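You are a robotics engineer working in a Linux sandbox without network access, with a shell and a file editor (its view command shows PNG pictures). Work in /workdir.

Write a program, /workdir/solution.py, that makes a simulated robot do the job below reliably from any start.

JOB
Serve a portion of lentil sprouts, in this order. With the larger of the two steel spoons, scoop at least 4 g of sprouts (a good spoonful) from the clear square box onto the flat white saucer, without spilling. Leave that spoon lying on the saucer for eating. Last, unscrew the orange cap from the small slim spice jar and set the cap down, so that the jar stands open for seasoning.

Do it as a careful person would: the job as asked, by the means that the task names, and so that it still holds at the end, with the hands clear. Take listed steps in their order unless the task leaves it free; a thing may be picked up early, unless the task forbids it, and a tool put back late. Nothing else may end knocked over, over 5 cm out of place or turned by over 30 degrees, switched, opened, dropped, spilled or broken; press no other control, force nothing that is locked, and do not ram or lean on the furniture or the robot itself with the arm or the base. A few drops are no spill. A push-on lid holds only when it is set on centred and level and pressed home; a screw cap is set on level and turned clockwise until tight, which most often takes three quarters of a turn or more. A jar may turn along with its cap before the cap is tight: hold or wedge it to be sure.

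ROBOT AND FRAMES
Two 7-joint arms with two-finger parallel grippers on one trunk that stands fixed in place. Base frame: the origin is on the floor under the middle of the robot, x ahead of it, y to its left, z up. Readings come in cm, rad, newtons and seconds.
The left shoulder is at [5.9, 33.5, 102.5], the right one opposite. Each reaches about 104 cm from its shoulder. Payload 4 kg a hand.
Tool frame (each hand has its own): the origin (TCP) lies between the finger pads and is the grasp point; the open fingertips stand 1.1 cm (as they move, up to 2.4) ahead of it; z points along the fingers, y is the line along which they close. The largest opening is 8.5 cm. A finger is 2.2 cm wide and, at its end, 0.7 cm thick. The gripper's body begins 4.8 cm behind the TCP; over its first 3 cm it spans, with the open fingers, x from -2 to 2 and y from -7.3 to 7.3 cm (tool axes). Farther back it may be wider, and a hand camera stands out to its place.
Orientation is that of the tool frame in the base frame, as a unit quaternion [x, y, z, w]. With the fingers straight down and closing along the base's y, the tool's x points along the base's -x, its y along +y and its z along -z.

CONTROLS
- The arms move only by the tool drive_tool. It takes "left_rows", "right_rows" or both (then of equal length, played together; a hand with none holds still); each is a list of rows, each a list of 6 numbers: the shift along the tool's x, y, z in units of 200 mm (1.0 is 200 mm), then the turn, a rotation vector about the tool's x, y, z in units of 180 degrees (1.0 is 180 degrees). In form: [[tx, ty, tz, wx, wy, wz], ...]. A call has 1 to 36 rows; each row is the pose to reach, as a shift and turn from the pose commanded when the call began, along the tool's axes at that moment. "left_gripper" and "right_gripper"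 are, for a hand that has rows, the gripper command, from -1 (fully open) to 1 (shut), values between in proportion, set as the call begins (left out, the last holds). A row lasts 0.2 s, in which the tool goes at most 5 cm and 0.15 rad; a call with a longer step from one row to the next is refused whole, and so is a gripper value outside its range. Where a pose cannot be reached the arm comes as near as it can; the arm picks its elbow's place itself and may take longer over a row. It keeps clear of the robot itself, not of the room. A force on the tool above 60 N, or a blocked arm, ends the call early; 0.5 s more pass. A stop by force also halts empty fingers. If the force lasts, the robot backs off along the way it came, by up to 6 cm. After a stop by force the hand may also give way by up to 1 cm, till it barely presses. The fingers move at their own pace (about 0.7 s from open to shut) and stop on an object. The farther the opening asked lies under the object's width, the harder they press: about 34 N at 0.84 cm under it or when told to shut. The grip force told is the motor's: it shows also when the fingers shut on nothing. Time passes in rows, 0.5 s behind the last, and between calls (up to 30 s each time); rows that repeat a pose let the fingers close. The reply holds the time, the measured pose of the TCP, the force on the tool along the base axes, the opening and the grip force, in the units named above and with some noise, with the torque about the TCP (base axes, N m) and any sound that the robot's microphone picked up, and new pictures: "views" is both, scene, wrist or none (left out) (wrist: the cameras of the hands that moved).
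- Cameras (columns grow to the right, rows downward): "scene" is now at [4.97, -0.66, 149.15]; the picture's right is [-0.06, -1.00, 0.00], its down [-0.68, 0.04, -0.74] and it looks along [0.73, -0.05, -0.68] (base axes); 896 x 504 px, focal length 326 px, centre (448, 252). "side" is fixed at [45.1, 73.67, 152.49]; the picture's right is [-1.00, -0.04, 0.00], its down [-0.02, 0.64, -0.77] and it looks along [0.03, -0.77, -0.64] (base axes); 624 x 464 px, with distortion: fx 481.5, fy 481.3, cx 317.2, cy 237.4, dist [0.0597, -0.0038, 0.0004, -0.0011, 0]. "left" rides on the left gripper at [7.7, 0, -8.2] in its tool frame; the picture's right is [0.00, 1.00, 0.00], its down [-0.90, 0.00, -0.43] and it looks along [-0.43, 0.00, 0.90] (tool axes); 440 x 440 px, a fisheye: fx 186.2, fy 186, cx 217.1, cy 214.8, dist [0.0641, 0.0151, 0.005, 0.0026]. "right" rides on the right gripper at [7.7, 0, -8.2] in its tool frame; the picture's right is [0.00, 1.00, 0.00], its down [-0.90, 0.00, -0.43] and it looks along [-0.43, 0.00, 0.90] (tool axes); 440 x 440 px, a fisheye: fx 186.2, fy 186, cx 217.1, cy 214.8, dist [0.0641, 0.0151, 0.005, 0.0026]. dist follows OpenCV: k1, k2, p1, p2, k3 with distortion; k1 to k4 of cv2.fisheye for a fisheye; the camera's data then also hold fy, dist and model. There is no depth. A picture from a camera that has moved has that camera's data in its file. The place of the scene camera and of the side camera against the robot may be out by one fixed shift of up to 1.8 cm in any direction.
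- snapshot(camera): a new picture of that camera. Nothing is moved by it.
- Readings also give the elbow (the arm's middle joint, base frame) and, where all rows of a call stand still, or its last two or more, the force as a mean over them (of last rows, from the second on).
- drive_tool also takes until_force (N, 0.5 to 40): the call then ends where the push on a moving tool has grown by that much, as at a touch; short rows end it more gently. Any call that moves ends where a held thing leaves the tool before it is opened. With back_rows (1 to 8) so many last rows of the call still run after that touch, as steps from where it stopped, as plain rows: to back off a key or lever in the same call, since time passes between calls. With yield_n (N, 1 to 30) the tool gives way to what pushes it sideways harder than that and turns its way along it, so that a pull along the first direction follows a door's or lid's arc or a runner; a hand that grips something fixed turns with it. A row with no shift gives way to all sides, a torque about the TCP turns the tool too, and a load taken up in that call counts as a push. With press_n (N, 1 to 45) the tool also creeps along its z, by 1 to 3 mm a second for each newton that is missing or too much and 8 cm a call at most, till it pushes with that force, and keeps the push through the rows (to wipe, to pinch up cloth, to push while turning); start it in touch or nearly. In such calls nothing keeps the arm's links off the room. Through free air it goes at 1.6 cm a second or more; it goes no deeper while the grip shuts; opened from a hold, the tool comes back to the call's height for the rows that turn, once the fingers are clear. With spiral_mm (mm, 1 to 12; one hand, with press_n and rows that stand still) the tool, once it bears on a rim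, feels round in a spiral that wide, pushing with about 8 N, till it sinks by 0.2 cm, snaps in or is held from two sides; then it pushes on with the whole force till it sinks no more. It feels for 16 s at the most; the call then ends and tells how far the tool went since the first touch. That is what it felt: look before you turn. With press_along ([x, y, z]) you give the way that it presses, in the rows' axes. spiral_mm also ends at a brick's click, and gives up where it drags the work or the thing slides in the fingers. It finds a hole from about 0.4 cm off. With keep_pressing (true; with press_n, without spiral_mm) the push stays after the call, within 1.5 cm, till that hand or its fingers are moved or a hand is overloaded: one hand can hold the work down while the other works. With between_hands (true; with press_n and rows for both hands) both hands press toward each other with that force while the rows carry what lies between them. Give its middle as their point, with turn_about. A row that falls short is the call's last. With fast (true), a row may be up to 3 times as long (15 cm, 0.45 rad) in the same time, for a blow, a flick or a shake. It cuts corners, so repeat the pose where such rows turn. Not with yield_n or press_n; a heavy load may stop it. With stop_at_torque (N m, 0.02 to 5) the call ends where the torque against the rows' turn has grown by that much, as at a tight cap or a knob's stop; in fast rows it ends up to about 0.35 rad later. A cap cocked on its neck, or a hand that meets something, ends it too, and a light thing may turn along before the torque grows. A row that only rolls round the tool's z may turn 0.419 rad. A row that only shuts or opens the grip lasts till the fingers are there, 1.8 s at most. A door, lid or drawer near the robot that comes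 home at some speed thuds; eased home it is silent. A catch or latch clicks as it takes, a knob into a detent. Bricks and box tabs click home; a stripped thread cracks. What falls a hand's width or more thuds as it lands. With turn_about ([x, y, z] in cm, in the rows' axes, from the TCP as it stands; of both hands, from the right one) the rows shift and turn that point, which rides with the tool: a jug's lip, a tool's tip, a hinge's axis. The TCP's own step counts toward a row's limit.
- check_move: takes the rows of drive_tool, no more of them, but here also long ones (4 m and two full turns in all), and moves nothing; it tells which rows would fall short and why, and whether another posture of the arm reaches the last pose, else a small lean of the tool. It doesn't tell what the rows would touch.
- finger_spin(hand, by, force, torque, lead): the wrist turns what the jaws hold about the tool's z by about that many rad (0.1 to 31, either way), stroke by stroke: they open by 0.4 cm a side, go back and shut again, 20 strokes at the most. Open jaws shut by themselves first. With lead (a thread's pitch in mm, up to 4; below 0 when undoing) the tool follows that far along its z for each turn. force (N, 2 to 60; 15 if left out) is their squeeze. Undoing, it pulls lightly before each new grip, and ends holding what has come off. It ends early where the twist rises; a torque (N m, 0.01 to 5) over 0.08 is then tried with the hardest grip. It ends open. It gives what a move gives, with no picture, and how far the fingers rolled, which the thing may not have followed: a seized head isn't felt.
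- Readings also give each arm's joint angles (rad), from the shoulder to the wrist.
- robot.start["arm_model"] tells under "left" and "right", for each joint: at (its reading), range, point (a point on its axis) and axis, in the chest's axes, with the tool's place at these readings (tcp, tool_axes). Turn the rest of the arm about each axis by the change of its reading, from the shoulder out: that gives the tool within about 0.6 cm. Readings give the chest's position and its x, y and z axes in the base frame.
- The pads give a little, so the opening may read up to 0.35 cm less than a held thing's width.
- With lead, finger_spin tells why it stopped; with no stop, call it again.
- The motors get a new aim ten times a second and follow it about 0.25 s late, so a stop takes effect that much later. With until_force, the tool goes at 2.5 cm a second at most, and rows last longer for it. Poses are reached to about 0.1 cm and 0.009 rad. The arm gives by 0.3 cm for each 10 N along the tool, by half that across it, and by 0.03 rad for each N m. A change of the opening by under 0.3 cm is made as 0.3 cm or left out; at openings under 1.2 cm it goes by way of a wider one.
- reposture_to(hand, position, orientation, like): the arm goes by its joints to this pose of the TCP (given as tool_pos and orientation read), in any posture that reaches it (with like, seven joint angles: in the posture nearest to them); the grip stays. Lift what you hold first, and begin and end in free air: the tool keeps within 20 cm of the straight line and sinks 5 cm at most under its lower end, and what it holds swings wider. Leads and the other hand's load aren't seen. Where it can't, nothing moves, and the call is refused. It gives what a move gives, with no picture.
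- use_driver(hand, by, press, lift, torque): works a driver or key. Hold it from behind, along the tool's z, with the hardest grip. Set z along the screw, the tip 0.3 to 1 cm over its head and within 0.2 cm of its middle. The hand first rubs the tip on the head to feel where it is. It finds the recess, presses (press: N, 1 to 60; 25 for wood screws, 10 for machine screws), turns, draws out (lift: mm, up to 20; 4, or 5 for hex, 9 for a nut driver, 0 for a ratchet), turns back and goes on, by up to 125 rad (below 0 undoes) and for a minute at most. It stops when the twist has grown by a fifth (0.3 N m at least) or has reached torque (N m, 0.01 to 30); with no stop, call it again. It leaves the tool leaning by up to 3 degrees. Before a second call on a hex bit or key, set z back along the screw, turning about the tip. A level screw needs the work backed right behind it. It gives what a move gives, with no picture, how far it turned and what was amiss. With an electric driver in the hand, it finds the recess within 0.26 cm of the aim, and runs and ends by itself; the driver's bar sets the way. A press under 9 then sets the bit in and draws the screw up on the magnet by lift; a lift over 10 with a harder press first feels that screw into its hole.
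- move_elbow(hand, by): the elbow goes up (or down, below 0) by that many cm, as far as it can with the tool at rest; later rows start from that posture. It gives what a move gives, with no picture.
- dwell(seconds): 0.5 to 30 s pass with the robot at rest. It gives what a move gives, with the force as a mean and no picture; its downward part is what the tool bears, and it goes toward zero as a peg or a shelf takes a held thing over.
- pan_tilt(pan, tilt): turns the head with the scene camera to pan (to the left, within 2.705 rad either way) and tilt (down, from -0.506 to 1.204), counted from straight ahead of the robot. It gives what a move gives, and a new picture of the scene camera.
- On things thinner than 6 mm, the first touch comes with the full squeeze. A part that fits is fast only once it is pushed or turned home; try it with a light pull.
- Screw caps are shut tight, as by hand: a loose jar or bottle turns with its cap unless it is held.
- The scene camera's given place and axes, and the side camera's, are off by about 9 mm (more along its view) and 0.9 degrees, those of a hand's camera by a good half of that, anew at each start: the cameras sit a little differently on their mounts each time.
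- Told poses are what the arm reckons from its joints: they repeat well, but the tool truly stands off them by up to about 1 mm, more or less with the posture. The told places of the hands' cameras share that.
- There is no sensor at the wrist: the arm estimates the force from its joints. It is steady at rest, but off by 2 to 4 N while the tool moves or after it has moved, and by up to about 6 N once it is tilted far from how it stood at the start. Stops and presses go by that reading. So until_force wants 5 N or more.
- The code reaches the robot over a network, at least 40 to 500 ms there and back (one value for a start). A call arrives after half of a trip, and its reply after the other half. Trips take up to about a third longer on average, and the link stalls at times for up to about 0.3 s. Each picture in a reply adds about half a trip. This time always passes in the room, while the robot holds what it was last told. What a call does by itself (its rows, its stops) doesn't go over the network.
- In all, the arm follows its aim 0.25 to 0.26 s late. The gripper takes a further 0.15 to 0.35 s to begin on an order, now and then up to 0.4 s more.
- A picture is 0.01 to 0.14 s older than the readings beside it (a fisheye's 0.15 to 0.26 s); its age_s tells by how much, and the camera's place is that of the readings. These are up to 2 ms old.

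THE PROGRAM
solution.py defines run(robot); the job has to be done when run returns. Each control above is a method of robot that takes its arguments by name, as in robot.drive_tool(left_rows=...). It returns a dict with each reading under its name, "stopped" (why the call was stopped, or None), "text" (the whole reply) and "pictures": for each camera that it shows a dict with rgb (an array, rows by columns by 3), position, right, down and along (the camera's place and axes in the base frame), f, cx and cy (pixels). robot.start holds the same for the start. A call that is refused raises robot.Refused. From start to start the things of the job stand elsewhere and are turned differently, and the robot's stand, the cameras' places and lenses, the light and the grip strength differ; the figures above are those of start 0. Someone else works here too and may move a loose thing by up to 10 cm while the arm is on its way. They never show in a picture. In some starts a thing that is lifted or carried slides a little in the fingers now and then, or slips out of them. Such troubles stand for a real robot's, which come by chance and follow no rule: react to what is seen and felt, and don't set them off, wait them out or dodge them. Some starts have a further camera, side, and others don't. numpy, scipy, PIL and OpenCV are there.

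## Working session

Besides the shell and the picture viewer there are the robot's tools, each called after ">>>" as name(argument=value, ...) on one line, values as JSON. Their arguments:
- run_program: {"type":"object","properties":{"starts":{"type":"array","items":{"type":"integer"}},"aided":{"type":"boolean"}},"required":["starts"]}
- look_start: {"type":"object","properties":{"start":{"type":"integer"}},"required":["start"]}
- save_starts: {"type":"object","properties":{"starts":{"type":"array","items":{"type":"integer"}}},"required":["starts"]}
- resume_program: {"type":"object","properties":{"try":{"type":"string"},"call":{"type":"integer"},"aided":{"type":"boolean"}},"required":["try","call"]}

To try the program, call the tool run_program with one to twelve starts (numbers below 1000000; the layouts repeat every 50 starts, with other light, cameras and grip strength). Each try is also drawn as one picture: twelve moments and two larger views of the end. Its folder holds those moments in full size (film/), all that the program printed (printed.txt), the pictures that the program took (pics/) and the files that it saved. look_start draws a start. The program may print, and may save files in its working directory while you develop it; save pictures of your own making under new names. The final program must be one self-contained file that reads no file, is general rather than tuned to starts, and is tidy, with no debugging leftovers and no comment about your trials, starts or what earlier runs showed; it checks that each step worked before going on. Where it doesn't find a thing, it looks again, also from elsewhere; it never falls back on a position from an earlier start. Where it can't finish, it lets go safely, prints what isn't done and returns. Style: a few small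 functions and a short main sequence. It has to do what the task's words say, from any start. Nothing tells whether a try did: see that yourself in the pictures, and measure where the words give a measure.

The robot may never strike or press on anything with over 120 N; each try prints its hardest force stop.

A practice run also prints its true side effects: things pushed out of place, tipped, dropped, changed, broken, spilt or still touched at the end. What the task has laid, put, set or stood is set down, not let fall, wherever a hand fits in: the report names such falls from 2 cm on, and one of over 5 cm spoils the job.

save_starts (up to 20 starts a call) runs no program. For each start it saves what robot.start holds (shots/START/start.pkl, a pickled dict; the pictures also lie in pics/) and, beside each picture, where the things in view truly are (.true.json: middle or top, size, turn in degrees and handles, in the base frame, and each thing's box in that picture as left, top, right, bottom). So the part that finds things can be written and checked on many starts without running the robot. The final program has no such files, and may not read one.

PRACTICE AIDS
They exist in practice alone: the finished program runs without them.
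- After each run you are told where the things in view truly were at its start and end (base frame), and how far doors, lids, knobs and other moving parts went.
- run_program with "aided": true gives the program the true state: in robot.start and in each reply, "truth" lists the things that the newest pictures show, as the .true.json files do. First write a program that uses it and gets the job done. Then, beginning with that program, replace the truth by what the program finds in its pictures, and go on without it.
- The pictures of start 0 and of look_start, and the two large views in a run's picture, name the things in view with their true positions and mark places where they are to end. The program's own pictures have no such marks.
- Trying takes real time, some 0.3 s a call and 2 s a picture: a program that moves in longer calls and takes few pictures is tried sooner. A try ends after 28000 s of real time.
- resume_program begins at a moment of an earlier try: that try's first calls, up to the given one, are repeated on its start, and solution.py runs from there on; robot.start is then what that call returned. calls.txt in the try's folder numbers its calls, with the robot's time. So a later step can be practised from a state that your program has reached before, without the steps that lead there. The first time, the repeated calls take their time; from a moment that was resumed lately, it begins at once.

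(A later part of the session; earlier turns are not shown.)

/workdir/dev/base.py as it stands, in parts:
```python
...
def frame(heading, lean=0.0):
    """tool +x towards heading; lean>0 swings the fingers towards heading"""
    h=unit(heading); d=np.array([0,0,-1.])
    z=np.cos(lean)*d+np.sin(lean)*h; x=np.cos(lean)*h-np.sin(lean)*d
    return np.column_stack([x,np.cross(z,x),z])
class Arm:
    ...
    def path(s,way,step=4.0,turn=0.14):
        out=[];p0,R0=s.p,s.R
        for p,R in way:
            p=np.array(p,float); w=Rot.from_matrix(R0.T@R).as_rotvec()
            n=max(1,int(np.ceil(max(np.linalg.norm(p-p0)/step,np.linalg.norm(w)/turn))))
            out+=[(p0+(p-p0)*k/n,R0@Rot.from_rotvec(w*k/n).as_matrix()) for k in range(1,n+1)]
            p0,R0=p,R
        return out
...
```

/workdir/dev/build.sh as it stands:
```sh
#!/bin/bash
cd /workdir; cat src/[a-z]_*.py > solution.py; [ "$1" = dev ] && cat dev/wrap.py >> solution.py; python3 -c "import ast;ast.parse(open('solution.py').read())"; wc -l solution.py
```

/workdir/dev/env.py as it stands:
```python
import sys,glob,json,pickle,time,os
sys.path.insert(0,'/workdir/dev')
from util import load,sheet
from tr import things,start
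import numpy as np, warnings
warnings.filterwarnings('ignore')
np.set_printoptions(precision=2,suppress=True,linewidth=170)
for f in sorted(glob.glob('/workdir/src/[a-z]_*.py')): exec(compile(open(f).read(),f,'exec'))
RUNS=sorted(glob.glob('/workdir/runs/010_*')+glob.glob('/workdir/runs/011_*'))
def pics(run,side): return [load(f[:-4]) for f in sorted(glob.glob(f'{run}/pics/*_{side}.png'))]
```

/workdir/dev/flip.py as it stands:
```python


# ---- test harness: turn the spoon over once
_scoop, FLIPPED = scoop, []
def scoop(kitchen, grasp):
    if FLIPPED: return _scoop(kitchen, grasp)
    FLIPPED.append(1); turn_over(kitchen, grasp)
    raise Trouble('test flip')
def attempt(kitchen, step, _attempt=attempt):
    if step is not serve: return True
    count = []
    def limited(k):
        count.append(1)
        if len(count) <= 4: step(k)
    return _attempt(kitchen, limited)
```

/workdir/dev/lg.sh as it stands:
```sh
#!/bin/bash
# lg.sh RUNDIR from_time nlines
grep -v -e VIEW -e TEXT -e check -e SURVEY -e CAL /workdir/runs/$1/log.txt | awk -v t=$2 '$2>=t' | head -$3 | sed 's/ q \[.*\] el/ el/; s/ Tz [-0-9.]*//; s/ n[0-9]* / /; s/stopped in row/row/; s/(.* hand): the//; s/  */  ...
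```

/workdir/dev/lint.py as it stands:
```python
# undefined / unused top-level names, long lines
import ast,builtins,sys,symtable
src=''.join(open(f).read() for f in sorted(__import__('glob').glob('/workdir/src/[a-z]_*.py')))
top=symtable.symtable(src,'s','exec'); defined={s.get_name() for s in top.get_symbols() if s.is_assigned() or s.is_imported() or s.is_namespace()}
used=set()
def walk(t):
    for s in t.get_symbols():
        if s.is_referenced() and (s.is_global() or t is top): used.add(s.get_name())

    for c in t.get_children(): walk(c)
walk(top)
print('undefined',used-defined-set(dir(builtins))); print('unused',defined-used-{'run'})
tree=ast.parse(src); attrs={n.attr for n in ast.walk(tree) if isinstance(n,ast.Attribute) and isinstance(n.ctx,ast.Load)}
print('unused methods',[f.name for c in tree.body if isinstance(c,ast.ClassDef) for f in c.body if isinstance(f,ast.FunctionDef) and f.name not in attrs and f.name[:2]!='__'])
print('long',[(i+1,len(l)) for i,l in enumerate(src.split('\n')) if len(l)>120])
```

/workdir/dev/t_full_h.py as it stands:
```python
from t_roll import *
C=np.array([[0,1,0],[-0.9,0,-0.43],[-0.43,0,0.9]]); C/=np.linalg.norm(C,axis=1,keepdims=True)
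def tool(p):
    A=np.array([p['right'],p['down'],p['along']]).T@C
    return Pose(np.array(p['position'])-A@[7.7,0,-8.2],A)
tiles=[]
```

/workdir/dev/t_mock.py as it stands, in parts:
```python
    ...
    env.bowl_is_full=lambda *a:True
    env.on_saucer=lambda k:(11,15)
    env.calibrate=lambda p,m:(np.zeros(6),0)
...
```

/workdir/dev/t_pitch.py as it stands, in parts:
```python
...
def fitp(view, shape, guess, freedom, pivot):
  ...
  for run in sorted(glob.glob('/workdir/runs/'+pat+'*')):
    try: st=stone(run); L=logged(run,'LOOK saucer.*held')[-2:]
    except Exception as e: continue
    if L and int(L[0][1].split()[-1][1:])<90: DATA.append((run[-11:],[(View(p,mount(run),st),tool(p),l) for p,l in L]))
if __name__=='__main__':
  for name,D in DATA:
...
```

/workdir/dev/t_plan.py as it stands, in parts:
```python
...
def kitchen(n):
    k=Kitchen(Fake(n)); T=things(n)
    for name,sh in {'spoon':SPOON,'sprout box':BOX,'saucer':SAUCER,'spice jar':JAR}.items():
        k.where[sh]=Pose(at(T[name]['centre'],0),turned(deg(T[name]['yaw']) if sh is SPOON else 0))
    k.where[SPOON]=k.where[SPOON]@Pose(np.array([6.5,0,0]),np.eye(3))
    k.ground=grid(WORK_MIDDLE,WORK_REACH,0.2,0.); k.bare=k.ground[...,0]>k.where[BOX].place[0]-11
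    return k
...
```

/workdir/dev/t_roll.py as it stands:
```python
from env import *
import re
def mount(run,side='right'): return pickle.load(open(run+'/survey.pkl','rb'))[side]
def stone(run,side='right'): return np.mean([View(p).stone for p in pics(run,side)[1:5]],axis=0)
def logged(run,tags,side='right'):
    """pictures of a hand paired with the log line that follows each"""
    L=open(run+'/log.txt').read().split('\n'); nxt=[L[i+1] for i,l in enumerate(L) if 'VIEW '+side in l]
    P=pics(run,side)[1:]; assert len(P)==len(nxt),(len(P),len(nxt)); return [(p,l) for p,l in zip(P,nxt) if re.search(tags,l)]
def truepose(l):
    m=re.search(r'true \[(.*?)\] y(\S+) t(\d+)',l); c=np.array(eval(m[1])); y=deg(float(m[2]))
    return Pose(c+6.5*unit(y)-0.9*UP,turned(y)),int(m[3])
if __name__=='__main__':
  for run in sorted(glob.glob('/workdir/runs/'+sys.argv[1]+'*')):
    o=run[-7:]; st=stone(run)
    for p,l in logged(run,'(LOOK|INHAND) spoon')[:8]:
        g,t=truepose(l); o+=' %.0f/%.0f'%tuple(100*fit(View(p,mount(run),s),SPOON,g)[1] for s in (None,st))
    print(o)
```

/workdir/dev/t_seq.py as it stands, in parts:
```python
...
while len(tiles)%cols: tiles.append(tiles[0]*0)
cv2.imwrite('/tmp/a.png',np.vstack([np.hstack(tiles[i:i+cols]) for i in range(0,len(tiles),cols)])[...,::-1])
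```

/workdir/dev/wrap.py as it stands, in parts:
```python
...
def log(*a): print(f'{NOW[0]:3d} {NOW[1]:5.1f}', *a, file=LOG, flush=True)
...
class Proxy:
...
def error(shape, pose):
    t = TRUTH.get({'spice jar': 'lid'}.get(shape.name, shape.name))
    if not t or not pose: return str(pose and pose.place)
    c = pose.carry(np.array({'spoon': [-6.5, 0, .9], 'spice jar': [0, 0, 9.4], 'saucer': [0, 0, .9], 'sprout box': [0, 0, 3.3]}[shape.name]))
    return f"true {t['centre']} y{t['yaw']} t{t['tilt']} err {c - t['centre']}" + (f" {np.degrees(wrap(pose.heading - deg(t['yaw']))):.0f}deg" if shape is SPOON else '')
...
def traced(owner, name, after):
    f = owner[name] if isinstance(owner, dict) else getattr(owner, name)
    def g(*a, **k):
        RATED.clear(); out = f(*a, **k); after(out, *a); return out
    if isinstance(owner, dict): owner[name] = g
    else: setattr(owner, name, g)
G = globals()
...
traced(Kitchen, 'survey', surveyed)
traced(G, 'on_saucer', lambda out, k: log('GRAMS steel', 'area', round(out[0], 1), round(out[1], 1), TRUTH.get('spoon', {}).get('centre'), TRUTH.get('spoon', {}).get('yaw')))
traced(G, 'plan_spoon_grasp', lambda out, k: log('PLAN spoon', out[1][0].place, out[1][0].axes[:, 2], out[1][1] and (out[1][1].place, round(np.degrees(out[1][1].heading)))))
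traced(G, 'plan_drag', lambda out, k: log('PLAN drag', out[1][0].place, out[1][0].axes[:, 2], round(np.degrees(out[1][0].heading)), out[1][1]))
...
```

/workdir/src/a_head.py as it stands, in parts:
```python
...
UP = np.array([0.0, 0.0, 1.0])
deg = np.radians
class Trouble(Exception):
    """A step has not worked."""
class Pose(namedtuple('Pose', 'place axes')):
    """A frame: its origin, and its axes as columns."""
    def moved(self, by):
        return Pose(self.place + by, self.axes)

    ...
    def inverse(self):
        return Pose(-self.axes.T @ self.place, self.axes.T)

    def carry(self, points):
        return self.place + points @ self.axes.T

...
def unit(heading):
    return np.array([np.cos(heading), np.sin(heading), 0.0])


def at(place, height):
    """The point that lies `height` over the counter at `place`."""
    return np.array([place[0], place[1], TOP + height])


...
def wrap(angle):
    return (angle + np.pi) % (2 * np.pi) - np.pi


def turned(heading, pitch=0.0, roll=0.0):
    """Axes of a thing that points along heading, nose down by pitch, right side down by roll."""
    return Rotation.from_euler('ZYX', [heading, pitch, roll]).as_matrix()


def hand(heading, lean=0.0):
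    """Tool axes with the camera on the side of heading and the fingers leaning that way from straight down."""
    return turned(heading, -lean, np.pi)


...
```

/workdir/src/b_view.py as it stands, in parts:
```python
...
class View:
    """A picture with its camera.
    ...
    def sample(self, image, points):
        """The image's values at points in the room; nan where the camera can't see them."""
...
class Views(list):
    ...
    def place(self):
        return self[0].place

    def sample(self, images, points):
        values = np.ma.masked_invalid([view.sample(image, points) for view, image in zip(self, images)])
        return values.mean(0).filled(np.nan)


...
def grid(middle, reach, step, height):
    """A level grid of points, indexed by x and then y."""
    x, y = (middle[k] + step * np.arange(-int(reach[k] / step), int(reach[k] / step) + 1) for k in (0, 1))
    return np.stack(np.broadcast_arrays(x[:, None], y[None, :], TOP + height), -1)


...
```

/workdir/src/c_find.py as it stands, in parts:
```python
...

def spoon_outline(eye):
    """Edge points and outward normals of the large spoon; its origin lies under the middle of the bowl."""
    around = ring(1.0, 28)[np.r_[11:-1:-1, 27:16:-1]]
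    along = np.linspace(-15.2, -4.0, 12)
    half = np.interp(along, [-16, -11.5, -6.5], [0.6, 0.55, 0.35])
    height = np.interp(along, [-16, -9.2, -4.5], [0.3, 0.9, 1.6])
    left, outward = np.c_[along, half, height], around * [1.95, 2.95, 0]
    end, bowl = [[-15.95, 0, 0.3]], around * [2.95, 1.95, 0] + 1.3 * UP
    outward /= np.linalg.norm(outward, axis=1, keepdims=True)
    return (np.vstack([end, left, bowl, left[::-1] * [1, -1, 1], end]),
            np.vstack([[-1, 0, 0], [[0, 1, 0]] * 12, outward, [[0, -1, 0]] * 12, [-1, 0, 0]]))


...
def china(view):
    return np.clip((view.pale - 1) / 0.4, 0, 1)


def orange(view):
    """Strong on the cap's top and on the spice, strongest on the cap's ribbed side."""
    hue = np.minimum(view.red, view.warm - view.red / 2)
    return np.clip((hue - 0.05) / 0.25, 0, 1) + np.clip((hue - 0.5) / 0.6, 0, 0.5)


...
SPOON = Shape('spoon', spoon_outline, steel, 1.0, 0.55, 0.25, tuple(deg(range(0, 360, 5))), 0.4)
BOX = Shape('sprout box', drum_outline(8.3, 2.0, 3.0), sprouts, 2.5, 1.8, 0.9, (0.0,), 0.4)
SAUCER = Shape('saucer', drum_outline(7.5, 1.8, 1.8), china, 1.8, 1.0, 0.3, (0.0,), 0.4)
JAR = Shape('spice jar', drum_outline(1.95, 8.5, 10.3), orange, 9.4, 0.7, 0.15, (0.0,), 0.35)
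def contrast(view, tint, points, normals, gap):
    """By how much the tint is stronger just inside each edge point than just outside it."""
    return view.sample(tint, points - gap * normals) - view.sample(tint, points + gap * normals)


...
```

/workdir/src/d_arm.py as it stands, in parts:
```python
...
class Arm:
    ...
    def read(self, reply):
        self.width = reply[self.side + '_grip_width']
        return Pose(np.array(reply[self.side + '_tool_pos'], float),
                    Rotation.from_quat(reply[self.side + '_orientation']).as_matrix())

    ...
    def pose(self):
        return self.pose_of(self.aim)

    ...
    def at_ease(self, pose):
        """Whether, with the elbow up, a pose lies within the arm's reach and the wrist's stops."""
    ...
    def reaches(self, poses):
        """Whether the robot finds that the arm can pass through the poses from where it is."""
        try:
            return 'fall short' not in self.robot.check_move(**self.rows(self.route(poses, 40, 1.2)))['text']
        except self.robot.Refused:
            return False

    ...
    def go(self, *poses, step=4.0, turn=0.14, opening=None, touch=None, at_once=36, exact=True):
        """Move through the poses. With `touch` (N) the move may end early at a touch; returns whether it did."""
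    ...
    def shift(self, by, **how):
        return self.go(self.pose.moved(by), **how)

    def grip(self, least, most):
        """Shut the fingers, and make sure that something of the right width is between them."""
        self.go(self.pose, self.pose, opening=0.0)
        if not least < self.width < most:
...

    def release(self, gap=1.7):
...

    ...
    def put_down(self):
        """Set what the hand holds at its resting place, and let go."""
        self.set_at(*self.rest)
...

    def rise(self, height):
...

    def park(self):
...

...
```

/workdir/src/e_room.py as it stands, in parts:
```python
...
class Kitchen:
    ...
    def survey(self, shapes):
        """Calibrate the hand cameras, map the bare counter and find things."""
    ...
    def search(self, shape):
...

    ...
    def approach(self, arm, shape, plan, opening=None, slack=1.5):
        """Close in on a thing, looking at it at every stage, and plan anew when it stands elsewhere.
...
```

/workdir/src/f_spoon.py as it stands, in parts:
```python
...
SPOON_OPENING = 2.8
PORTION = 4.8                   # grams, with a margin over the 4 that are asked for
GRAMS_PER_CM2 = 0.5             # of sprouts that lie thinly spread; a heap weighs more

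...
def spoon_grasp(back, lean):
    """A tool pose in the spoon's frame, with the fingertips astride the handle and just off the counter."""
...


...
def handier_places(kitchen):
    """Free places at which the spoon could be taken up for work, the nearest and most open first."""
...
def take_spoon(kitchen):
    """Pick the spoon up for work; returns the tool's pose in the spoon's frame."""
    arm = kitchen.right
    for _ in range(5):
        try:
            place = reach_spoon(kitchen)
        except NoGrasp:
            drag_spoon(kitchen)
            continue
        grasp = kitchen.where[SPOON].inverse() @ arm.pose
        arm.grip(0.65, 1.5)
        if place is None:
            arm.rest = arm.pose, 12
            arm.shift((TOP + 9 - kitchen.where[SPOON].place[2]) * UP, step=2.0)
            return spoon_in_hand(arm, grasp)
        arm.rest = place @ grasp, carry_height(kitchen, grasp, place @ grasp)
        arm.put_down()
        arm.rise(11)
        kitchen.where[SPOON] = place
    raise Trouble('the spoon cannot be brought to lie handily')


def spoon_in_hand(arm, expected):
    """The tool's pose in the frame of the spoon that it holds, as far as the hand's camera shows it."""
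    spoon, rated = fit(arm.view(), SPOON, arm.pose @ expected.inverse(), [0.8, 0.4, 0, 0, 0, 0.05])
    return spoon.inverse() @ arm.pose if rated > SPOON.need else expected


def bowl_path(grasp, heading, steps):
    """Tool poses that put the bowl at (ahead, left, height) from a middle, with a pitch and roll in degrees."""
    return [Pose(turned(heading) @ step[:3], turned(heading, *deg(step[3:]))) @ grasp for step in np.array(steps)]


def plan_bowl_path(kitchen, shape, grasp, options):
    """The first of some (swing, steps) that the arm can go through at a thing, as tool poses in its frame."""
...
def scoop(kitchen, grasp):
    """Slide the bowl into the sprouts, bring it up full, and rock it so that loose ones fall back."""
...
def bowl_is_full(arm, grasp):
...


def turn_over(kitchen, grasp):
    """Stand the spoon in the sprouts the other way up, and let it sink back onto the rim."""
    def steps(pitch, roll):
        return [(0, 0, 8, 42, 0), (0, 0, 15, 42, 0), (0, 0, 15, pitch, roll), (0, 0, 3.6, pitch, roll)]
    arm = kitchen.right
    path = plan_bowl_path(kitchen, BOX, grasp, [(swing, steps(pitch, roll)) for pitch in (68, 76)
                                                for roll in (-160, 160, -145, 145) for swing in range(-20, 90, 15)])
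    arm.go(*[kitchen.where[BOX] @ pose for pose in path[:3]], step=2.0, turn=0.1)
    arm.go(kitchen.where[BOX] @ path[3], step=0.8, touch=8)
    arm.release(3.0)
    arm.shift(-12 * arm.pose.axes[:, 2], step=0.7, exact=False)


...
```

```bash
cd /workdir/dev; cat > t_slide.py <<'EOF'
import re,glob,sys
for pat in sys.argv[1:]:
  for run in sorted(glob.glob('/workdir/runs/'+pat+'*')):
    o=run[-7:]; last=None; w=None; ws=[]
    for l in open(run+'/log.txt'):
        m=re.search(r'go r.* w (\S+)',l)
        if m: w=float(m[1])
        if 'TROUBLE' in l: o+=' !'; last=None
        if 'GRAMS' in l: o+=' G(w%.2f)'%w; last=None
        m=re.search(r'LOOK (\w+).*held \[(.*?)\] t(\d+)',l)
        if m and m[1]!='spice':
            h=[float(x) for x in m[2].split()]
            if (m[1],round(h[0]*2))!=last and not (last and last[0]==m[1] and abs(last[1]/2-h[0])<.5): o+=' %s:%.1f/%.1f/t%s/w%.2f'%(m[1][:2],h[0],h[2],m[3],w)
            last=(m[1],round(h[0]*2))
    print(o)
EOF
python3 t_slide.py 020 022 024 025 | cut -c1-230
```

```text
start10 sp:1.7/3.6/t17/w0.97 ! sp:1.5/3.0/t10/w0.94 sa:1.4/3.2/t7/w0.94 G(w0.94) sa:1.5/3.2/t12/w0.94
start11 sp:2.3/3.2/t18/w1.01 sa:2.4/3.1/t21/w1.01 G(w0.97) sa:2.3/3.1/t19/w0.97
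start12 sp:2.4/3.4/t10/w0.99 sa:2.0/3.1/t10/w0.95 G(w0.95) sa:2.0/3.2/t9/w0.95
start13 sp:2.0/2.9/t11/w0.97 !
start14 sp:1.4/3.3/t17/w0.94 sa:1.8/3.2/t10/w0.97 G(w0.97) sa:1.9/3.1/t9/w0.97 ! ! ! !
start15 sp:1.7/3.2/t12/w0.96
start16 sp:2.0/3.3/t11/w0.99 sa:2.2/3.4/t11/w0.99 G(w0.99) sp:2.1/3.4/t10/w0.99 sa:2.1/3.4/t10/w0.99 G(w0.99) sa:2.2/3.5/t9/w0.99
start17 sp:1.8/3.3/t14/w0.96 sp:1.5/2.9/t13/w0.92 ! sp:2.1/3.4/t13/w0.96 sa:1.7/3.6/t5/w0.96 G(w0.96) sa:1.8/3.5/t13/w0.96
start18 ! ! sp:2.3/3.2/t10/w1.00 !
start33 sp:2.0/3.1/t10/w0.99 sa:2.1/3.1/t10/w0.99 G(w0.99) sa:2.0/3.0/t9/w0.99
_start4 ! sp:2.1/3.2/t10/w0.96 sa:1.1/3.1/t3/w0.93 G(w0.93) sa:1.1/3.1/t16/w0.93 ! ! ! ! !
_start9 sp:2.3/3.3/t10/w0.99 ! sp:2.2/3.4/t13/w0.99 sa:1.5/3.2/t6/w0.96 G(w0.91) sa:1.4/3.2/t12/w0.91 !
start13 ! ! ! ! ! ! ! !
start14 sp:2.1/3.2/t10/w1.01 sa:2.0/3.2/t8/w1.01 G(w1.01) sa:2.0/3.3/t11/w1.01 G(w2.46)
start15 ! sp:2.4/3.2/t18/w1.00 ! sp:2.5/2.8/t11/w1.00 sa:2.4/2.8/t9/w1.00 G(w1.00) sp:2.3/3.1/t16/w1.00 sa:1.8/3.5/t6/w1.00 G(w0.96) sa:0.9/3.1/t27/w0.92 G(w2.32)
start17 sp:1.1/3.5/t20/w0.92 sa:0.9/3.4/t3/w0.92 G(w0.80) sa:-0.2/3.0/t22/w0.80 G(w2.20) ! ! ! ! ! ! ! !
start18 sp:1.5/3.4/t17/w0.95 sa:1.1/3.7/t5/w0.93 G(w0.88) sa:0.1/3.4/t26/w0.85 G(w2.25)
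start19 sp:2.2/3.2/t10/w1.00 sa:2.1/3.1/t10/w1.00 G(w1.00) sa:2.0/3.3/t8/w1.00 G(w2.36)
start20 sp:2.1/3.2/t10/w0.97 sa:1.9/3.2/t10/w0.97 G(w0.92) sa:1.3/3.2/t13/w0.92 G(w2.29)
start21 sp:2.2/3.3/t10/w1.01 sa:2.1/3.3/t10/w1.01 G(w1.01) sa:2.1/3.3/t9/w1.01 G(w2.45)
start22 ! sp:2.3/3.1/t10/w0.99 sa:1.6/3.3/t5/w0.96 G(w0.93) sp:0.7/3.2/t21/w0.87 sa:0.8/3.0/t5/w0.87 G(w0.87) sa:0.8/3.1/t14/w0.87 G(w2.25)
start24 sp:2.3/3.2/t10/w1.00 sp:1.9/3.4/t45/w0.96 sa:1.2/3.6/t3/w0.92 G(w0.89) sa:0.6/3.4/t21/w0.89 G(w2.23)
start25 ! sp:2.1/3.3/t13/w0.99 ! ! ! ! ! ! !
start26 sp:2.2/3.3/t10/w0.99 sa:2.2/3.3/t10/w0.99 G(w0.99) sa:2.2/3.3/t8/w0.99 G(w2.44)
start34 ! ! ! ! sp:3.2/3.8/t11/w1.07 sa:3.1/3.8/t11/w1.07 G(w1.07) sa:3.1/3.8/t6/w1.07 G(w2.48)
start63 ! sp:3.1/3.8/t11/w1.08 sa:2.9/4.0/t7/w1.08 G(w1.04) sa:2.1/4.0/t13/w1.00 G(w2.36)
start77 ! ! ! sp:3.0/3.8/t10/w1.09 sa:2.9/4.0/t7/w1.09 G(w1.02) sa:2.6/4.2/t12/w1.02 G(w2.43)
start79 ! sp:3.3/4.1/t11/w1.08 sa:3.2/4.1/t9/w1.08 G(w1.08) sa:3.2/4.0/t7/w1.08 G(w2.49)
start80 ! ! ! ! ! !
start81 ! sp:3.1/4.1/t16/w1.07 sa:2.3/4.7/t7/w1.07 G(w1.07) sa:2.1/4.8/t22/w1.04 G(w2.41)
start82 ! ! sp:3.4/3.6/t11/w1.09 sa:3.1/3.7/t9/w1.09 G(w1.09) sa:3.3/3.9/t6/w1.09 G(w2.55)
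start85 ! sp:3.3/3.6/t11/w1.08 sa:3.2/3.7/t9/w1.08 G(w1.08) sa:3.2/3.8/t6/w1.08 G(w2.43)
start87 ! ! ! ! ! ! sp:3.7/4.0/t168/w1.12 sa:3.5/4.0/t173/w1.12 G(w1.09) sp:2.4/3.9/t159/w1.04 sa:2.5/3.5/t173/w1.04 G(w1.04) sp:2.6/3.6/t164/w1.04 sa:2.0/3.6/t175/w1.04 G(w1.04) sp:2.1/3.6/t159/w1.04 sa:2.1/3.5/t174/w1.04 G(w1.04
start88 ! sp:3.5/4.3/t164/w1.12 sa:3.0/3.9/t173/w1.09 G(w1.09) sp:3.2/3.9/t164/w1.09 sa:2.3/4.0/t176/w1.04 G(w1.04) sp:1.9/4.1/t153/w1.04 sa:2.3/3.4/t173/w1.04 G(w1.01) sp:2.0/3.3/t162/w1.01 sa:1.6/3.4/t177/w1.01 G(w0.92) ! ! !
start50 ! sp:3.2/3.7/t10/w1.08 sa:2.4/4.2/t3/w1.04 G(w0.96) sp:0.6/3.8/t30/w0.88 sa:0.8/3.5/t3/w0.88 G(w0.88) sa:0.1/3.4/t19/w0.84 G(w2.20)
start52 ! ! ! ! !
start56 ! sp:4.6/3.8/t168/w1.16 ! ! ! ! !
start68 ! sp:3.2/3.7/t11/w1.09 sa:2.5/4.2/t5/w1.05 G(w1.05) sa:2.0/4.2/t18/w1.05 G(w2.48)
```

```bash
cd /workdir; grep -A22 "^def lay_spoon" /tmp/src_022/f_spoon.py; for r in 024_start63 024_start81 024_start79 025_start68; do grep -E "PRE|POST|END" runs/$r/log.txt | cut -c1-110; done; dev/lg.sh 022_start14 100 200 140 | grep -A12 "GRAMS" | head -16
```

```text
def lay_spoon(kitchen, grasp):
    def plan():
        path = plan_bowl_path(kitchen, SAUCER, grasp, [(swing, LAY) for swing in SAUCER_SWINGS])
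        return path[:2], path[2]
    arm = kitchen.right
    down = kitchen.approach(arm, SAUCER, plan)
    arm.go(kitchen.where[SAUCER] @ down, step=0.3, touch=6)
    arm.release(1.4)
    arm.shift(4 * UP, step=1.0, exact=False)
    arm.shift(6 * UP, exact=False)
    if on_saucer(kitchen)[1] < 5:
        raise Trouble('the spoon is not seen on the saucer')


def serve(kitchen):
    """Put a portion on the saucer and lay the spoon beside it."""
    kitchen.survey()
    grasp = take_spoon(kitchen)
    for spoonful in itertools.count():
        if kitchen.served >= PORTION:
            break
        if spoonful == 4:
            raise Trouble('too few sprouts reach the saucer')
 36  87.9 PRESSED
 55 123.9 PRESSED
131 261.8 PRE [41.8, 29.4, 91.8] 29.0 5
133 264.1 POST [41.7, 29.4, 91.7] 29.0 5
136 267.9 END {'spoon': ([41.7, 29.4, 91.7], 29.0, 5), 'sprout box': ([43.5, 7.3, 93.3], 174.0, 0), 'saucer': 
 36  80.2 PRESSED
112 203.3 PRE [40.1, 23.5, 91.8] 22.0 7
114 205.1 POST [40.1, 23.5, 91.8] 22.0 4
117 208.3 END {'spoon': ([40.1, 23.5, 91.8], 22.0, 4), 'sprout box': ([46.0, -2.2, 93.3], -91.0, 0), 'saucer':
 36  82.6 PRESSED
112 205.5 PRE [42.3, 23.9, 91.9] 25.0 6
114 207.3 POST [42.2, 23.9, 91.8] 25.0 6
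117 210.6 END {'spoon': ([42.2, 23.9, 91.8], 25.0, 5), 'sprout box': ([43.1, 3.0, 93.3], -90.0, 0), 'saucer': 
 39  90.5 PRESSED
 90 214.8 PRESSED
127 281.7 PRE [51.9, 18.2, 91.9] 15.0 7
129 284.2 POST [51.9, 18.2, 91.8] 15.0 5
132 288.1 END {'spoon': ([51.9, 18.2, 91.8], 15.0, 4), 'sprout box': ([55.6, 1.8, 93.3], -84.0, 0), 'saucer': 
 60 123.9 GRAMS steel area 12.5 16.2 [39.8, 26.0, 97.3] 25.0
 61 125.5 go r 3 [ 36.9 24.66 104.07] w 1.01 F [-1. 1. 2.] el 136 
 61 125.5 PLAN saucer 25 lean 21
 62 127.2 go r 4 [ 39.2 22.95 100.04] w 1.01 F [-0. 1. -0.] el 136 
 63 127.2 LOOK saucer off 0.2 true [46.3, 24.1, 90.9] y-87.0 t0 err [0.06 0.03 0. ] r0.67 | held [ 2.01 -0.04 3.3 ] t11
 64 128.9 go r 3 [39.43 23.04 98.04] w 1.01 F [-1. 2. 1.] el 135 
 65 128.9 LOOK saucer off 0.1 true [46.3, 24.1, 90.9] y-87.0 t0 err [-0.06 0.04 0. ] r0.69 | held [ 1.99 -0.04 3.39] t11
 66 132.3 go r 12 [39.32 23.07 94.95] w 1.01 F [ 0. -0. 2.] el 134 
 67 132.3 PRE [42.1, 24.4, 92.7] 25.0 7
 68 134.4 go r 3 [39.32 23.08 94.97] w 2.46 F [-1. 0. 2.] el 134 
 69 134.4 POST [37.7, 22.2, 91.3] 13.0 3
 70 136.8 go r 6 [39.24 23.12 98.97] w 2.46 F [-1. 0. 2.] el 135 
 71 138.1 go r 3 [ 39.27 23.06 104.96] w 2.46 F [-0. 2. 1.] el 136 
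 72 138.1 GRAMS steel area 6.0 13.1 [37.7, 22.2, 91.3] 13.0
 73 139.5 go r 2 [ 39.28 23.12 106.06] w 2.46 F [-0. 1. 2.] el 136 
 73 139.5 PLAN jar 72 room 8.7
```

```bash
cd /workdir/dev; cat > t_heap.py <<'EOF'
from t_roll import *
from t_full_h import tool
tiles=[]
for pat in sys.argv[1:]:
  for run in sorted(glob.glob('/workdir/runs/'+pat+'*')):
    try: st=stone(run); L=logged(run,'GRAMS|LOOK saucer')
    except Exception as e: continue
    for i,(p,l) in enumerate(L):
        if 'GRAMS' in l:
            if int(L[i-1][1].split()[-1][1:])>90: break
            c=np.array(eval(re.search(r'true \[(.*?)\]',L[i-1][1])[1])); v=View(p,mount(run),st); h=tool(p).heading
            P=(grid((0,0),(8,8),.1,.9)[::-1,::-1]@turned(h).T)+[c[0],c[1],0]
            im=np.nan_to_num(v.sample(v.rgb,P)).astype(np.uint8).copy(); w=(v.sample(v.warm,P)>.27)&(np.linalg.norm((P-c)[...,:2],axis=2)<7)
            d=distance_transform_edt(w)*.1; m=np.argwhere(w).mean(0)
            cv2.putText(im,'%s %.1f/%.1f'%(run[-2:],w.sum()*.01,(d>.6).sum()*.01),(3,155),0,.45,(255,0,0),1); cv2.ellipse(im,(80-18,80-15),(19,29),0,0,360,(0,0,255),1)
            tiles.append(im); break
while len(tiles)%8: tiles.append(tiles[0]*0)
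cv2.imwrite('/tmp/a.png',np.vstack([np.hstack(tiles[i:i+8]) for i in range(0,len(tiles),8)])[...,::-1])
EOF
python3 t_heap.py 020 022 024 025
```

```text
(no output)
```

View /tmp/a.png

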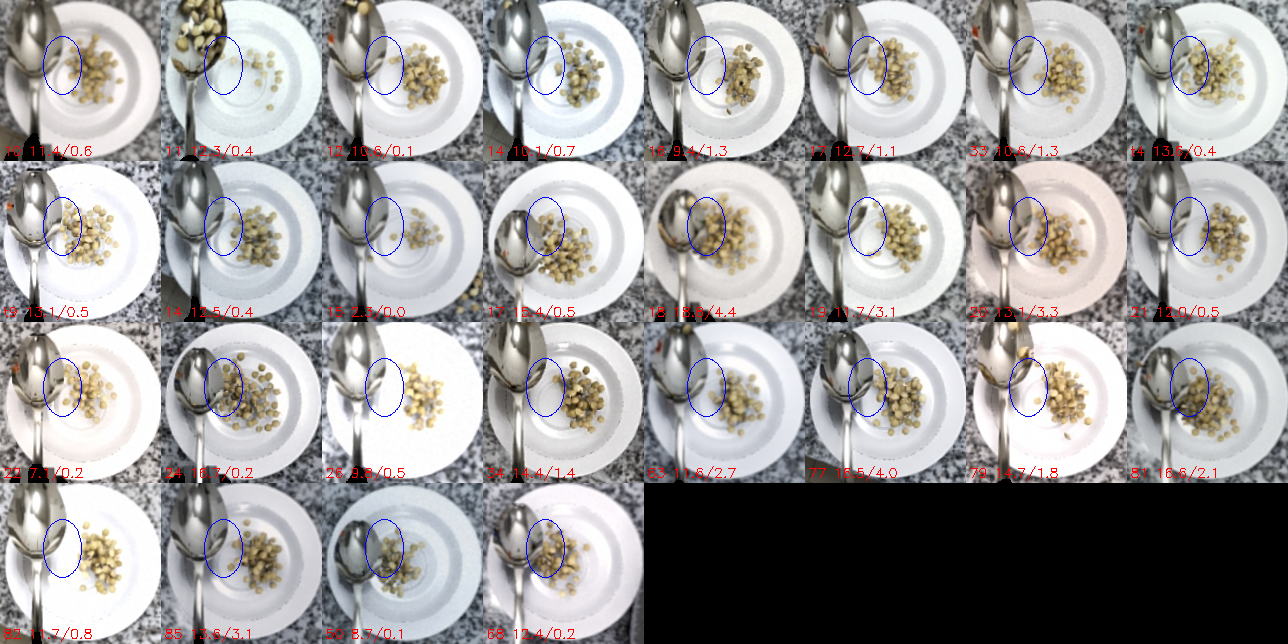

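```bash
cd /workdir/dev; cat > t_width.py <<'EOF'
from t_roll import *
from t_full_h import tool
rows=[]
for pat in sys.argv[1:]:
  for run in sorted(glob.glob('/workdir/runs/'+pat+'*')):
    try: L=logged(run,'LOOK saucer.*held')[-1:]
    except Exception as e: continue
    for p,l in L:
        t=int(l.split()[-1][1:])
        if t>90: continue
        txt=open(run+'/log.txt').read(); w=float(re.findall(r'go r.* w (\S+)',txt[:txt.index(l)])[-1])
        T=tool(p); h=np.array([float(x) for x in re.search(r'held \[(.*?)\]',l)[1].split()])
        A=turned(T.heading,deg(t)); S=Pose(T.carry(h)-A@[-6.5,0,.9],A); g=S.inverse()@T
        z=g.axes[:,2]; d=(0.85-g.place[2])/z[2]; cross=g.place+d*z
        rows.append((w,-cross[0],d,np.degrees(np.arcsin(z[0])),run[-11:]))
for r in sorted(rows): print('w%.2f back %.1f depth %.2f lean %.0f %s'%r)
R=np.array([r[:2] for r in rows]); c=np.polyfit(R[:,0],R[:,1],1); print(c,np.std(np.polyval(c,R[:,0])-R[:,1]))
EOF
python3 t_width.py 020 022 024 025
```

```text
w0.80 back 6.3 depth 3.22 lean 43 022_start17
w0.84 back 6.6 depth 3.26 lean 43 025_start50
w0.85 back 6.6 depth 3.34 lean 47 022_start18
w0.87 back 7.4 depth 2.51 lean 35 022_start22
w0.89 back 7.2 depth 2.96 lean 42 022_start24
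w0.91 back 8.2 depth 2.38 lean 33 /020_start9
w0.92 back 7.7 depth 2.29 lean 48 022_start15
w0.92 back 8.2 depth 2.40 lean 34 022_start20
w0.93 back 7.7 depth 2.49 lean 37 /020_start4
w0.94 back 8.2 depth 2.25 lean 33 020_start10
w0.95 back 8.9 depth 1.97 lean 30 020_start12
w0.96 back 8.6 depth 2.37 lean 34 020_start17
w0.97 back 8.5 depth 2.24 lean 30 020_start14
w0.97 back 9.6 depth 1.28 lean 40 020_start11
w0.99 back 8.7 depth 2.03 lean 29 020_start33
w0.99 back 8.9 depth 2.14 lean 29 022_start26
w0.99 back 9.0 depth 2.21 lean 30 020_start16
w1.00 back 8.8 depth 2.22 lean 29 022_start19
w1.00 back 9.1 depth 2.45 lean 37 024_start63
w1.01 back 8.8 depth 2.22 lean 32 022_start14
w1.01 back 8.9 depth 2.19 lean 30 022_start21
w1.02 back 9.7 depth 2.38 lean 36 024_start77
w1.04 back 9.5 depth 2.50 lean 46 024_start81
w1.05 back 9.2 depth 2.43 lean 42 025_start68
w1.07 back 10.2 depth 2.02 lean 30 024_start34
w1.08 back 10.2 depth 1.83 lean 30 024_start85
w1.08 back 10.3 depth 2.07 lean 31 024_start79
w1.09 back 10.2 depth 2.08 lean 29 024_start82
[14.11 -5.06] 0.3109509604916035
```

```bash
cd /workdir/dev; cat >> t_width.py <<'EOF'
def hz(a): return np.interp(a,[-16,-9.2,-4.5],[0.3,0.9,1.6])
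def res(p):
    out=[]
    for w,b,d,lean,n in rows:
        if n=='020_start11': continue
        ax=hand(0,deg(lean)); place=np.array([-b,0,.85])-d*ax[:,2]; q=place+ax@[p[0],0,p[1]]
        out+= [q[2]-hz(q[0]), q[0]-(p[2]*w+p[3])]
    return np.array(out)
r=least_squares(res,[-.7,1.7,-14,4.5]); print(r.x, r.fun[::2].std(), r.fun[1::2].std())
r=least_squares(lambda p:res([-.9,*p]),[1.7,-14,4.5]); print(r.x, r.fun[::2].std(), r.fun[1::2].std())
EOF
python3 t_width.py 020 022 024 025 | tail -2
```

```text
[ -1.26   1.51 -11.72   1.23] 0.14638250765474622 0.2313898174377062
[  1.71 -11.68   1.6 ] 0.15236334505066662 0.23065813810056798
```

```bash
cd /workdir/dev; cat > t_hand.py <<'EOF'
from t_roll import *
from t_full_h import tool
from t_pitch_h import fitp
PINCH=np.array([-.9,0,1.7])
def hz(a): return np.interp(a,[-16,-9.2,-4.5],[0.3,0.9,1.6])
def held(w,lean):
    a=1.6-11.7*w; ax=hand(0.,lean); return Pose([a,0,hz(a)]-ax@PINCH,ax)
def mixed(v): return np.clip(v.warm/.1,-.5,1)-1.7*np.clip((v.warm-.2)/.1,0,1)-china(v)
def warm(v): return np.clip(v.warm/.1,-.5,1)-china(v)
def load(pats,cache):
    if os.path.exists(cache): return pickle.load(open(cache,'rb'))
    D=[]
    for pat in pats:
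      for run in sorted(glob.glob('/workdir/runs/'+pat+'*')):
        try: st=stone(run); L=logged(run,'LOOK saucer.*held|INHAND spoon|GRAMS|LOOK sprout.*held')
        except Exception as e: continue
        txt=open(run+'/log.txt').read()
        for i,(p,l) in enumerate(L):
            w=float(re.findall(r'go r.* w (\S+)',txt[:txt.index(l)])[-1]); T=tool(p)
            if w>1.3 or 'GRAMS' in l or 'sprout' in l: continue
            if 'INHAND' in l:
                if T.place[1]>5 or not 'LOOK sprout' in (L[i+1][1] if i+1<len(L) else ''): continue
                kind='lifted'; m=re.search(r'true \[(.*?)\] y(\S+) t(\d+)',l); mid=np.array(eval(m[1])); t=int(m[3])
            else:
                mid=T.carry(np.array([float(x) for x in re.search(r'held \[(.*?)\]',l)[1].split()])); t=int(l.split()[-1][1:])
                before=[x[1] for x in L[:i] if 'LOOK saucer' not in x[1]][-1]
                kind='empty' if 'GRAMS' in before else 'loaded'
                if i+1<len(L) and 'LOOK saucer' in L[i+1][1]: kind+='1'
            if t>90: continue
            g=held(w,.5); pin=T.carry(PINCH)
            if kind[:6]=='loaded':
                c=[Pose(mid-turned(T.heading,deg(s*t))@[-6.5,0,.9],turned(T.heading,deg(s*t))) for s in(1,-1)]
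                S=min(c,key=lambda S:abs((lambda q:q[2]-hz(q[0]))(S.inverse().carry(pin))))
            else: A=turned(T.heading,deg(t)); S=Pose(mid-A@[-6.5,0,.9],A)
            D.append((kind,run[-11:],p,mount(run),st,T,w,S))
    pickle.dump([(*d[:5],tuple(d[5]),d[6],tuple(d[7])) for d in D],open(cache,'wb')); return load(pats,cache)
import os
D=[(*d[:5],Pose(*d[5]),d[6],Pose(*d[7])) for d in load(['020','022','024','025'],'/tmp/hand.pkl')]
def est(v,T,w,tint,free):
    out=[]
    for lean in (.5,.75):
        g=held(w,lean); out.append(fitp(v,SPOON._replace(tint=tint),T@g.inverse(),free,g.carry(PINCH)))
    return max(out,key=lambda o:o[1])
if __name__=='__main__':
  for kind,tint,free in (('lifted',steel,[.2,.2,0,0,.08,.04]),('lifted',mixed,[.2,.2,0,0,.08,.04]),('loaded',warm,[0,.2,0,0,.08,.04]),('empty',mixed,[.2,.2,0,0,.08,.04]),('empty',mixed,[0,.2,0,0,.08,.04]),('empty',warm,[0,.2,0,0,.08,.04])):
    o=[]; E=[]
    for k,name,p,m,st,T,w,S in D:
        if k==kind:
            s,r=est(View(p,m,st),T,w,tint,free); e=S.inverse().carry(s.place); E.append([*e,r])
            if abs(e[2])>.8 or r<.3: o.append('%s z%.1f r%.2f'%(name[:3]+name[-2:],e[2],r))
    E=np.array(E); print(kind,tint.__name__,free[0],len(E),'mean',E.mean(0).round(2),'sd',E.std(0).round(2),'|',', '.join(o))
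EOF
sed -n '1,/return pose, rating/p' t_pitch.py > t_pitch_h.py; python3 t_hand.py
```

```text
lifted steel 0.2 44 mean [-0.01 -0.07  0.04  0.73] sd [0.23 0.26 0.75 0.28] | 02010 z0.9 r0.94, 02011 z1.3 r0.56, 02016 z-1.6 r0.62, /02t4 z-1.4 r0.59, /02t9 z0.8 r0.98, 02215 z1.1 r0.91, 02224 z-2.0 r0.44, 02463 z0.1 r0.04, 02479 z-1.0 r0.16, 02481 z-0.2 r0.05, 02482 z1.4 r0.11, 02485 z-2.3 r0.04
lifted mixed 0.2 44 mean [-0.09 -0.04 -0.49  0.67] sd [0.32 0.19 1.32 0.33] | 02010 z0.7 r0.05, 02011 z1.3 r0.62, 02013 z-2.0 r0.63, 02014 z-2.6 r0.10, 02016 z-2.6 r0.00, 02016 z-2.8 r0.00, 02017 z-2.6 r0.18, 02017 z-0.1 r0.13, 02018 z1.0 r0.45, 02033 z-1.3 r0.71, /02t4 z-2.3 r0.80, /02t4 z-3.3 r0.14, /02t4 z-2.8 r0.15, /02t9 z-3.0 r0.20, 02215 z1.5 r0.79, 02218 z-1.5 r0.80, 02224 z-2.4 r0.42, 02479 z-1.7 r0.50
loaded warm 0 32 mean [ 0.06 -0.04  0.07  1.26] sd [0.18 0.1  0.4  0.21] | 02011 z-1.5 r1.07
empty mixed 0.2 28 mean [-0.1  -0.1   0.11  0.91] sd [0.2  0.13 0.21 0.24] | 
empty mixed 0 28 mean [-0.   -0.08 -0.02  0.88] sd [0.23 0.1  0.29 0.25] | 
empty warm 0 28 mean [-0.   -0.08  0.16  0.79] sd [0.23 0.14 0.47 0.26] | 02011 z1.6 r1.10, 02481 z0.1 r0.21, 02550 z1.7 r0.33
```

```bash
cd /workdir; grep -n "^LAY" /tmp/src_022/f_spoon.py; cp -r src /tmp/src_025; python3 - <<'EOF'
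def edit(p):
    global s,path
    path=p; s=open(p).read()
def sub(a,b):
    global s
    assert s.count(a)==1,a
    s=s.replace(a,b); open(path,'w').write(s)
def between(a,b,new):
    global s
    i=s.index(a); j=s.index(b,i) if b else len(s); s=s[:i]+new+s[j:]; open(path,'w').write(s)
edit('src/c_find.py')
sub('''def spoon_outline(eye):''','''def handle_height(along):
    return np.interp(along, [-16, -9.2, -4.5], [0.3, 0.9, 1.6])


def spoon_outline(eye):''')
sub('''    height = np.interp(along, [-16, -9.2, -4.5], [0.3, 0.9, 1.6])
    left, outward = np.c_[along, half, height],''','''    left, outward = np.c_[along, half, handle_height(along)],''')
sub('''def orange(view):''','''def full_spoon(view):
    """Steel and sprouts together, against the saucer."""
    return np.clip(view.warm / 0.1, -0.5, 1) - china(view)


def empty_spoon(view):
    """Steel alone, against the saucer and the sprouts on it."""
    return full_spoon(view) - 1.7 * np.clip((view.warm - 0.2) / 0.1, 0, 1)


def orange(view):''')
edit('src/f_spoon.py')
sub('''PORTION = 4.8  ''','''PINCH = np.array([-0.9, 0, 1.7])    # where the pads hold the handle, in the tool frame
PORTION = 4.5      ''')
sub("GRAMS_PER_CM2 = 0.5    ","GRAMS_PER_CM2 = 0.5        ")
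sub('''"""Pick the spoon up for work; returns the tool's pose in the spoon's frame."""''','''"""Pick the spoon up for work; returns how far the fingers lean toward its bowl."""''')
sub('''            return spoon_in_hand(arm, grasp)
''','''            return np.arcsin(grasp.axes[0, 2])
''')
between('def spoon_in_hand(','def bowl_path(','''def held_spoon(arm, lean):
    """The tool's pose in the frame of the spoon that it holds. The handle tapers, so the opening tells where."""
    along, axes = 1.6 - 11.7 * arm.width, hand(0.0, lean)
    return Pose([along, 0, handle_height(along)] - axes @ PINCH, axes)


def seen_spoon(arm, lean, tint):
    """The same, with the lean that the hand's camera shows: the spoon may dip in the fingers."""
    view = arm.view()
    image, (points, normals) = tint(view), spoon_outline(view.place)

    def match(grasp):
        spoon = arm.pose @ grasp.inverse()
        return np.nansum(contrast(view, image, spoon.carry(points), normals @ spoon.axes.T, 0.35))
    return max((held_spoon(arm, lean + dip) for dip in np.arange(-0.16, 0.5, 0.02)), key=match)


''')
between('def turn_over(',None,'''def turn_over(kitchen):
    """Pass the spoon to the left hand, which takes it from its other side and lays it down."""
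    giver, taker, grasp, axes = kitchen.right, kitchen.left, spoon_grasp(7.0, 0.5), hand(0.0, 0.5)
    places = (place for place in handier_places(kitchen) if taker.at_ease(place @ grasp))
    place = next((place for place in places if taker.reaches([place @ grasp])), None)
    if place is None:
        raise Trouble('there is no place to turn the spoon over at')
    giving = Pose(at((52, -20), 18), turned(0.0, roll=deg(90))) @ Pose(-axes @ PINCH, axes)
    taking = Pose(at((55.5, -20), 18), turned(0.0, roll=-deg(90))) @ Pose(-axes @ (0.6 * PINCH), axes)
    giver.rise(19)
    giver.go(giving, step=2.0, turn=0.1)
    taker.go(taking.moved(-12 * taking.axes[:, 2] + 6 * UP), taking.moved(-6 * taking.axes[:, 2]), opening=SPOON_OPENING)
    taker.go(taking, step=1.0)
    taker.grip(0.55, 1.5)
    taker.rest = place @ grasp, 14
    giver.release()
    giver.shift(-8 * giving.axes[:, 2], step=1.5)
    giver.park()
    taker.put_down()
    kitchen.where[SPOON] = place


def fill_spoon(kitchen, lean):
    """Scoop until the bowl is seen to be full. One that stays empty is upside down."""
    arm = kitchen.right
    for _ in range(2):
        scoop(kitchen, held_spoon(arm, lean))
        if bowl_is_full(arm, held_spoon(arm, lean)):
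            return
    turn_over(kitchen)
    raise Trouble('the spoon was upside down, and has to be taken up again')


def path_at_saucer(kitchen, lean, tint, steps):
    """Take the bowl through the first two steps; returns tool poses for the rest, to suit how the spoon sits then."""
    def plan(grasp):
        return plan_bowl_path(kitchen, SAUCER, grasp, [(swing, steps) for swing in (-30, -20, -40, -10, -50, 0, -65, 15)])
    arm = kitchen.right
    kitchen.approach(arm, SAUCER, lambda: (plan(held_spoon(arm, lean))[:2], None))
    return [kitchen.where[SAUCER] @ pose for pose in plan(seen_spoon(arm, lean, tint))[2:]]


def covered(kitchen, left, by):
    """How many cm2 of the saucer are covered, within 4 cm of a place to the hand's left of its middle."""
    view = kitchen.right.view()
    middle = kitchen.where[SAUCER].place + left * unit(kitchen.right.pose.heading + np.pi / 2)
    points = grid(middle, (4, 4), 0.1, 0.9)
    points = points[np.linalg.norm((points - middle)[..., :2], axis=2) < 4]
    return np.sum(view.sample(by(view).astype(np.float32), points) > 0.5) * 0.1 ** 2


def pour(kitchen, lean):
    """Tip the bowl out just over the saucer, and see how much lies there then."""
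    steps = [(0, 0, 10.3, -10, 0), (0, 0, 5.3, -6, 0), (0, 0.7, 3.6, 0, 0), (-0.7, 0.9, 3.3, 22, 42),
             (-1, 1.1, 3.5, 30, 55), (-1, 1.5, 3.9, 35, 70), (-1, 2, 5, 35, 70), (1.5, 4.5, 6, 5, 0)]
    arm, path = kitchen.right, path_at_saucer(kitchen, lean, full_spoon, steps)
    arm.go(*path[:2], step=1.0, turn=0.07)
    arm.go(*path[2:-1], step=0.5, turn=0.04)
    arm.go(path[-1], step=1.5, turn=0.1)
    kitchen.served = GRAMS_PER_CM2 * covered(kitchen, -1.0, lambda view: view.warm > 0.27)
    arm.rise(14)


def lay_spoon(kitchen, lean):
    """Rest the bowl beside the sprouts and the handle on the rim, with the fingertips just outside it."""
    arm = kitchen.right
    ahead = np.clip(-held_spoon(arm, lean).carry(PINCH)[0] - 8.4, -0.3, 1.5)
    steps = [(ahead, 1.9, height, 2.7, 0) for height in (7, 5, 2.5, 0.75)]
    near, down = path_at_saucer(kitchen, lean, empty_spoon, steps)
    arm.go(near, step=1.0, turn=0.07)
    arm.go(down, step=0.3, touch=6)
    arm.release(1.4)
    arm.shift(4 * UP, step=1.0, exact=False)
    arm.shift(6 * UP, exact=False)
    if covered(kitchen, 1.9, lambda view: (view.warm < 0.27) & (view.pale < 0.85)) < 4:
        raise Trouble('the spoon is not seen on the saucer')


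def serve(kitchen):
    """Put a portion on the saucer and lay the spoon beside it."""
    kitchen.survey([BOX, SAUCER, JAR, SPOON])
    lean = take_spoon(kitchen)
    for spoonful in itertools.count():
        if kitchen.served >= PORTION:
            break
        if spoonful == 4:
            raise Trouble('too few sprouts reach the saucer')
        fill_spoon(kitchen, lean)
        pour(kitchen, lean)
    lay_spoon(kitchen, lean)
''')
edit('dev/wrap.py')
between("traced(G, 'on_saucer'","traced(G, 'plan_spoon_grasp'","""traced(G, 'covered', lambda out, k, left, by: log('GRAMS', 'steel' if left > 0 else 'sprouts', 'area', round(out, 1), TRUTH.get('spoon', {}).get('centre'), TRUTH.get('spoon', {}).get('yaw')))
traced(G, 'seen_spoon', lambda out, arm, lean, tint: log('SEEN', tint.__name__, 'w', arm.width, 'dip', round(np.degrees(np.arcsin(out.axes[0, 2]) - lean)), 'pitch', round(-np.degrees(np.arcsin((arm.pose @ out.inverse()).axes[2, 0]))), error(SPOON, arm.pose @ out.inverse())))
""")
edit('dev/flip.py'); sub("turn_over(kitchen, grasp)","turn_over(kitchen)")
edit('dev/t_mock.py'); sub("env.on_saucer=lambda k:(11,15)","env.covered=lambda *a:11; env.seen_spoon=lambda a,l,t:held_spoon(a,l)")
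EOF
python3 dev/lint.py; cd dev; cat >> t_hand.py <<'EOF'
  class A: pass
  for kind,tint in (('loaded',full_spoon),('loaded1',full_spoon),('empty',empty_spoon),('empty1',empty_spoon)):
    o=[]; E=[]
    for k,name,p,m,st,T,w,S in D:
        if k==kind:
            a=A(); a.view=lambda:View(p,m,st); a.pose=T; a.width=w
            s=T@seen_spoon(a,.5,tint).inverse(); e=S.inverse().carry(s.place); E.append(e)
            if abs(e[2])>.7: o.append('%s z%.1f'%(name[:3]+name[-2:],e[2]))
    E=np.array(E); print('SCAN',kind,len(E),'mean',E.mean(0).round(2),'sd',E.std(0).round(2),'|',', '.join(o))
EOF
python3 t_hand.py | grep SCAN; python3 t_mock.py 0
```

```text
133:LAY = [(2.7, 2, 6, 8, 0), (2.7, 2, 4, 8, 0), (2.7, 2, 0.9, 8, 0)]
undefined set()
unused {'spoon_press'}
unused methods []
long [(912, 121), (937, 122)]
SCAN loaded 32 mean [ 0.06 -0.03  0.13] sd [0.21 0.08 0.54] | 02011 z-2.5
SCAN loaded1 32 mean [ 0.06 -0.07  0.17] sd [0.2  0.07 0.61] | 02011 z-2.2, 02215 z-1.4, 02218 z0.7, 02224 z1.0, 02550 z1.0
SCAN empty 28 mean [-0.   -0.04 -0.02] sd [0.22 0.08 0.32] | 02011 z-0.8, 02463 z0.8
SCAN empty1 28 mean [-0.02 -0.03 -0.07] sd [0.23 0.07 0.64] | 02011 z-3.1
0 0 100 179 86 [ 30.   50.  114.   -0.    0.   -0.9] [ 71.55  -7.81 110.     1.18  -0.43   1.22]
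```

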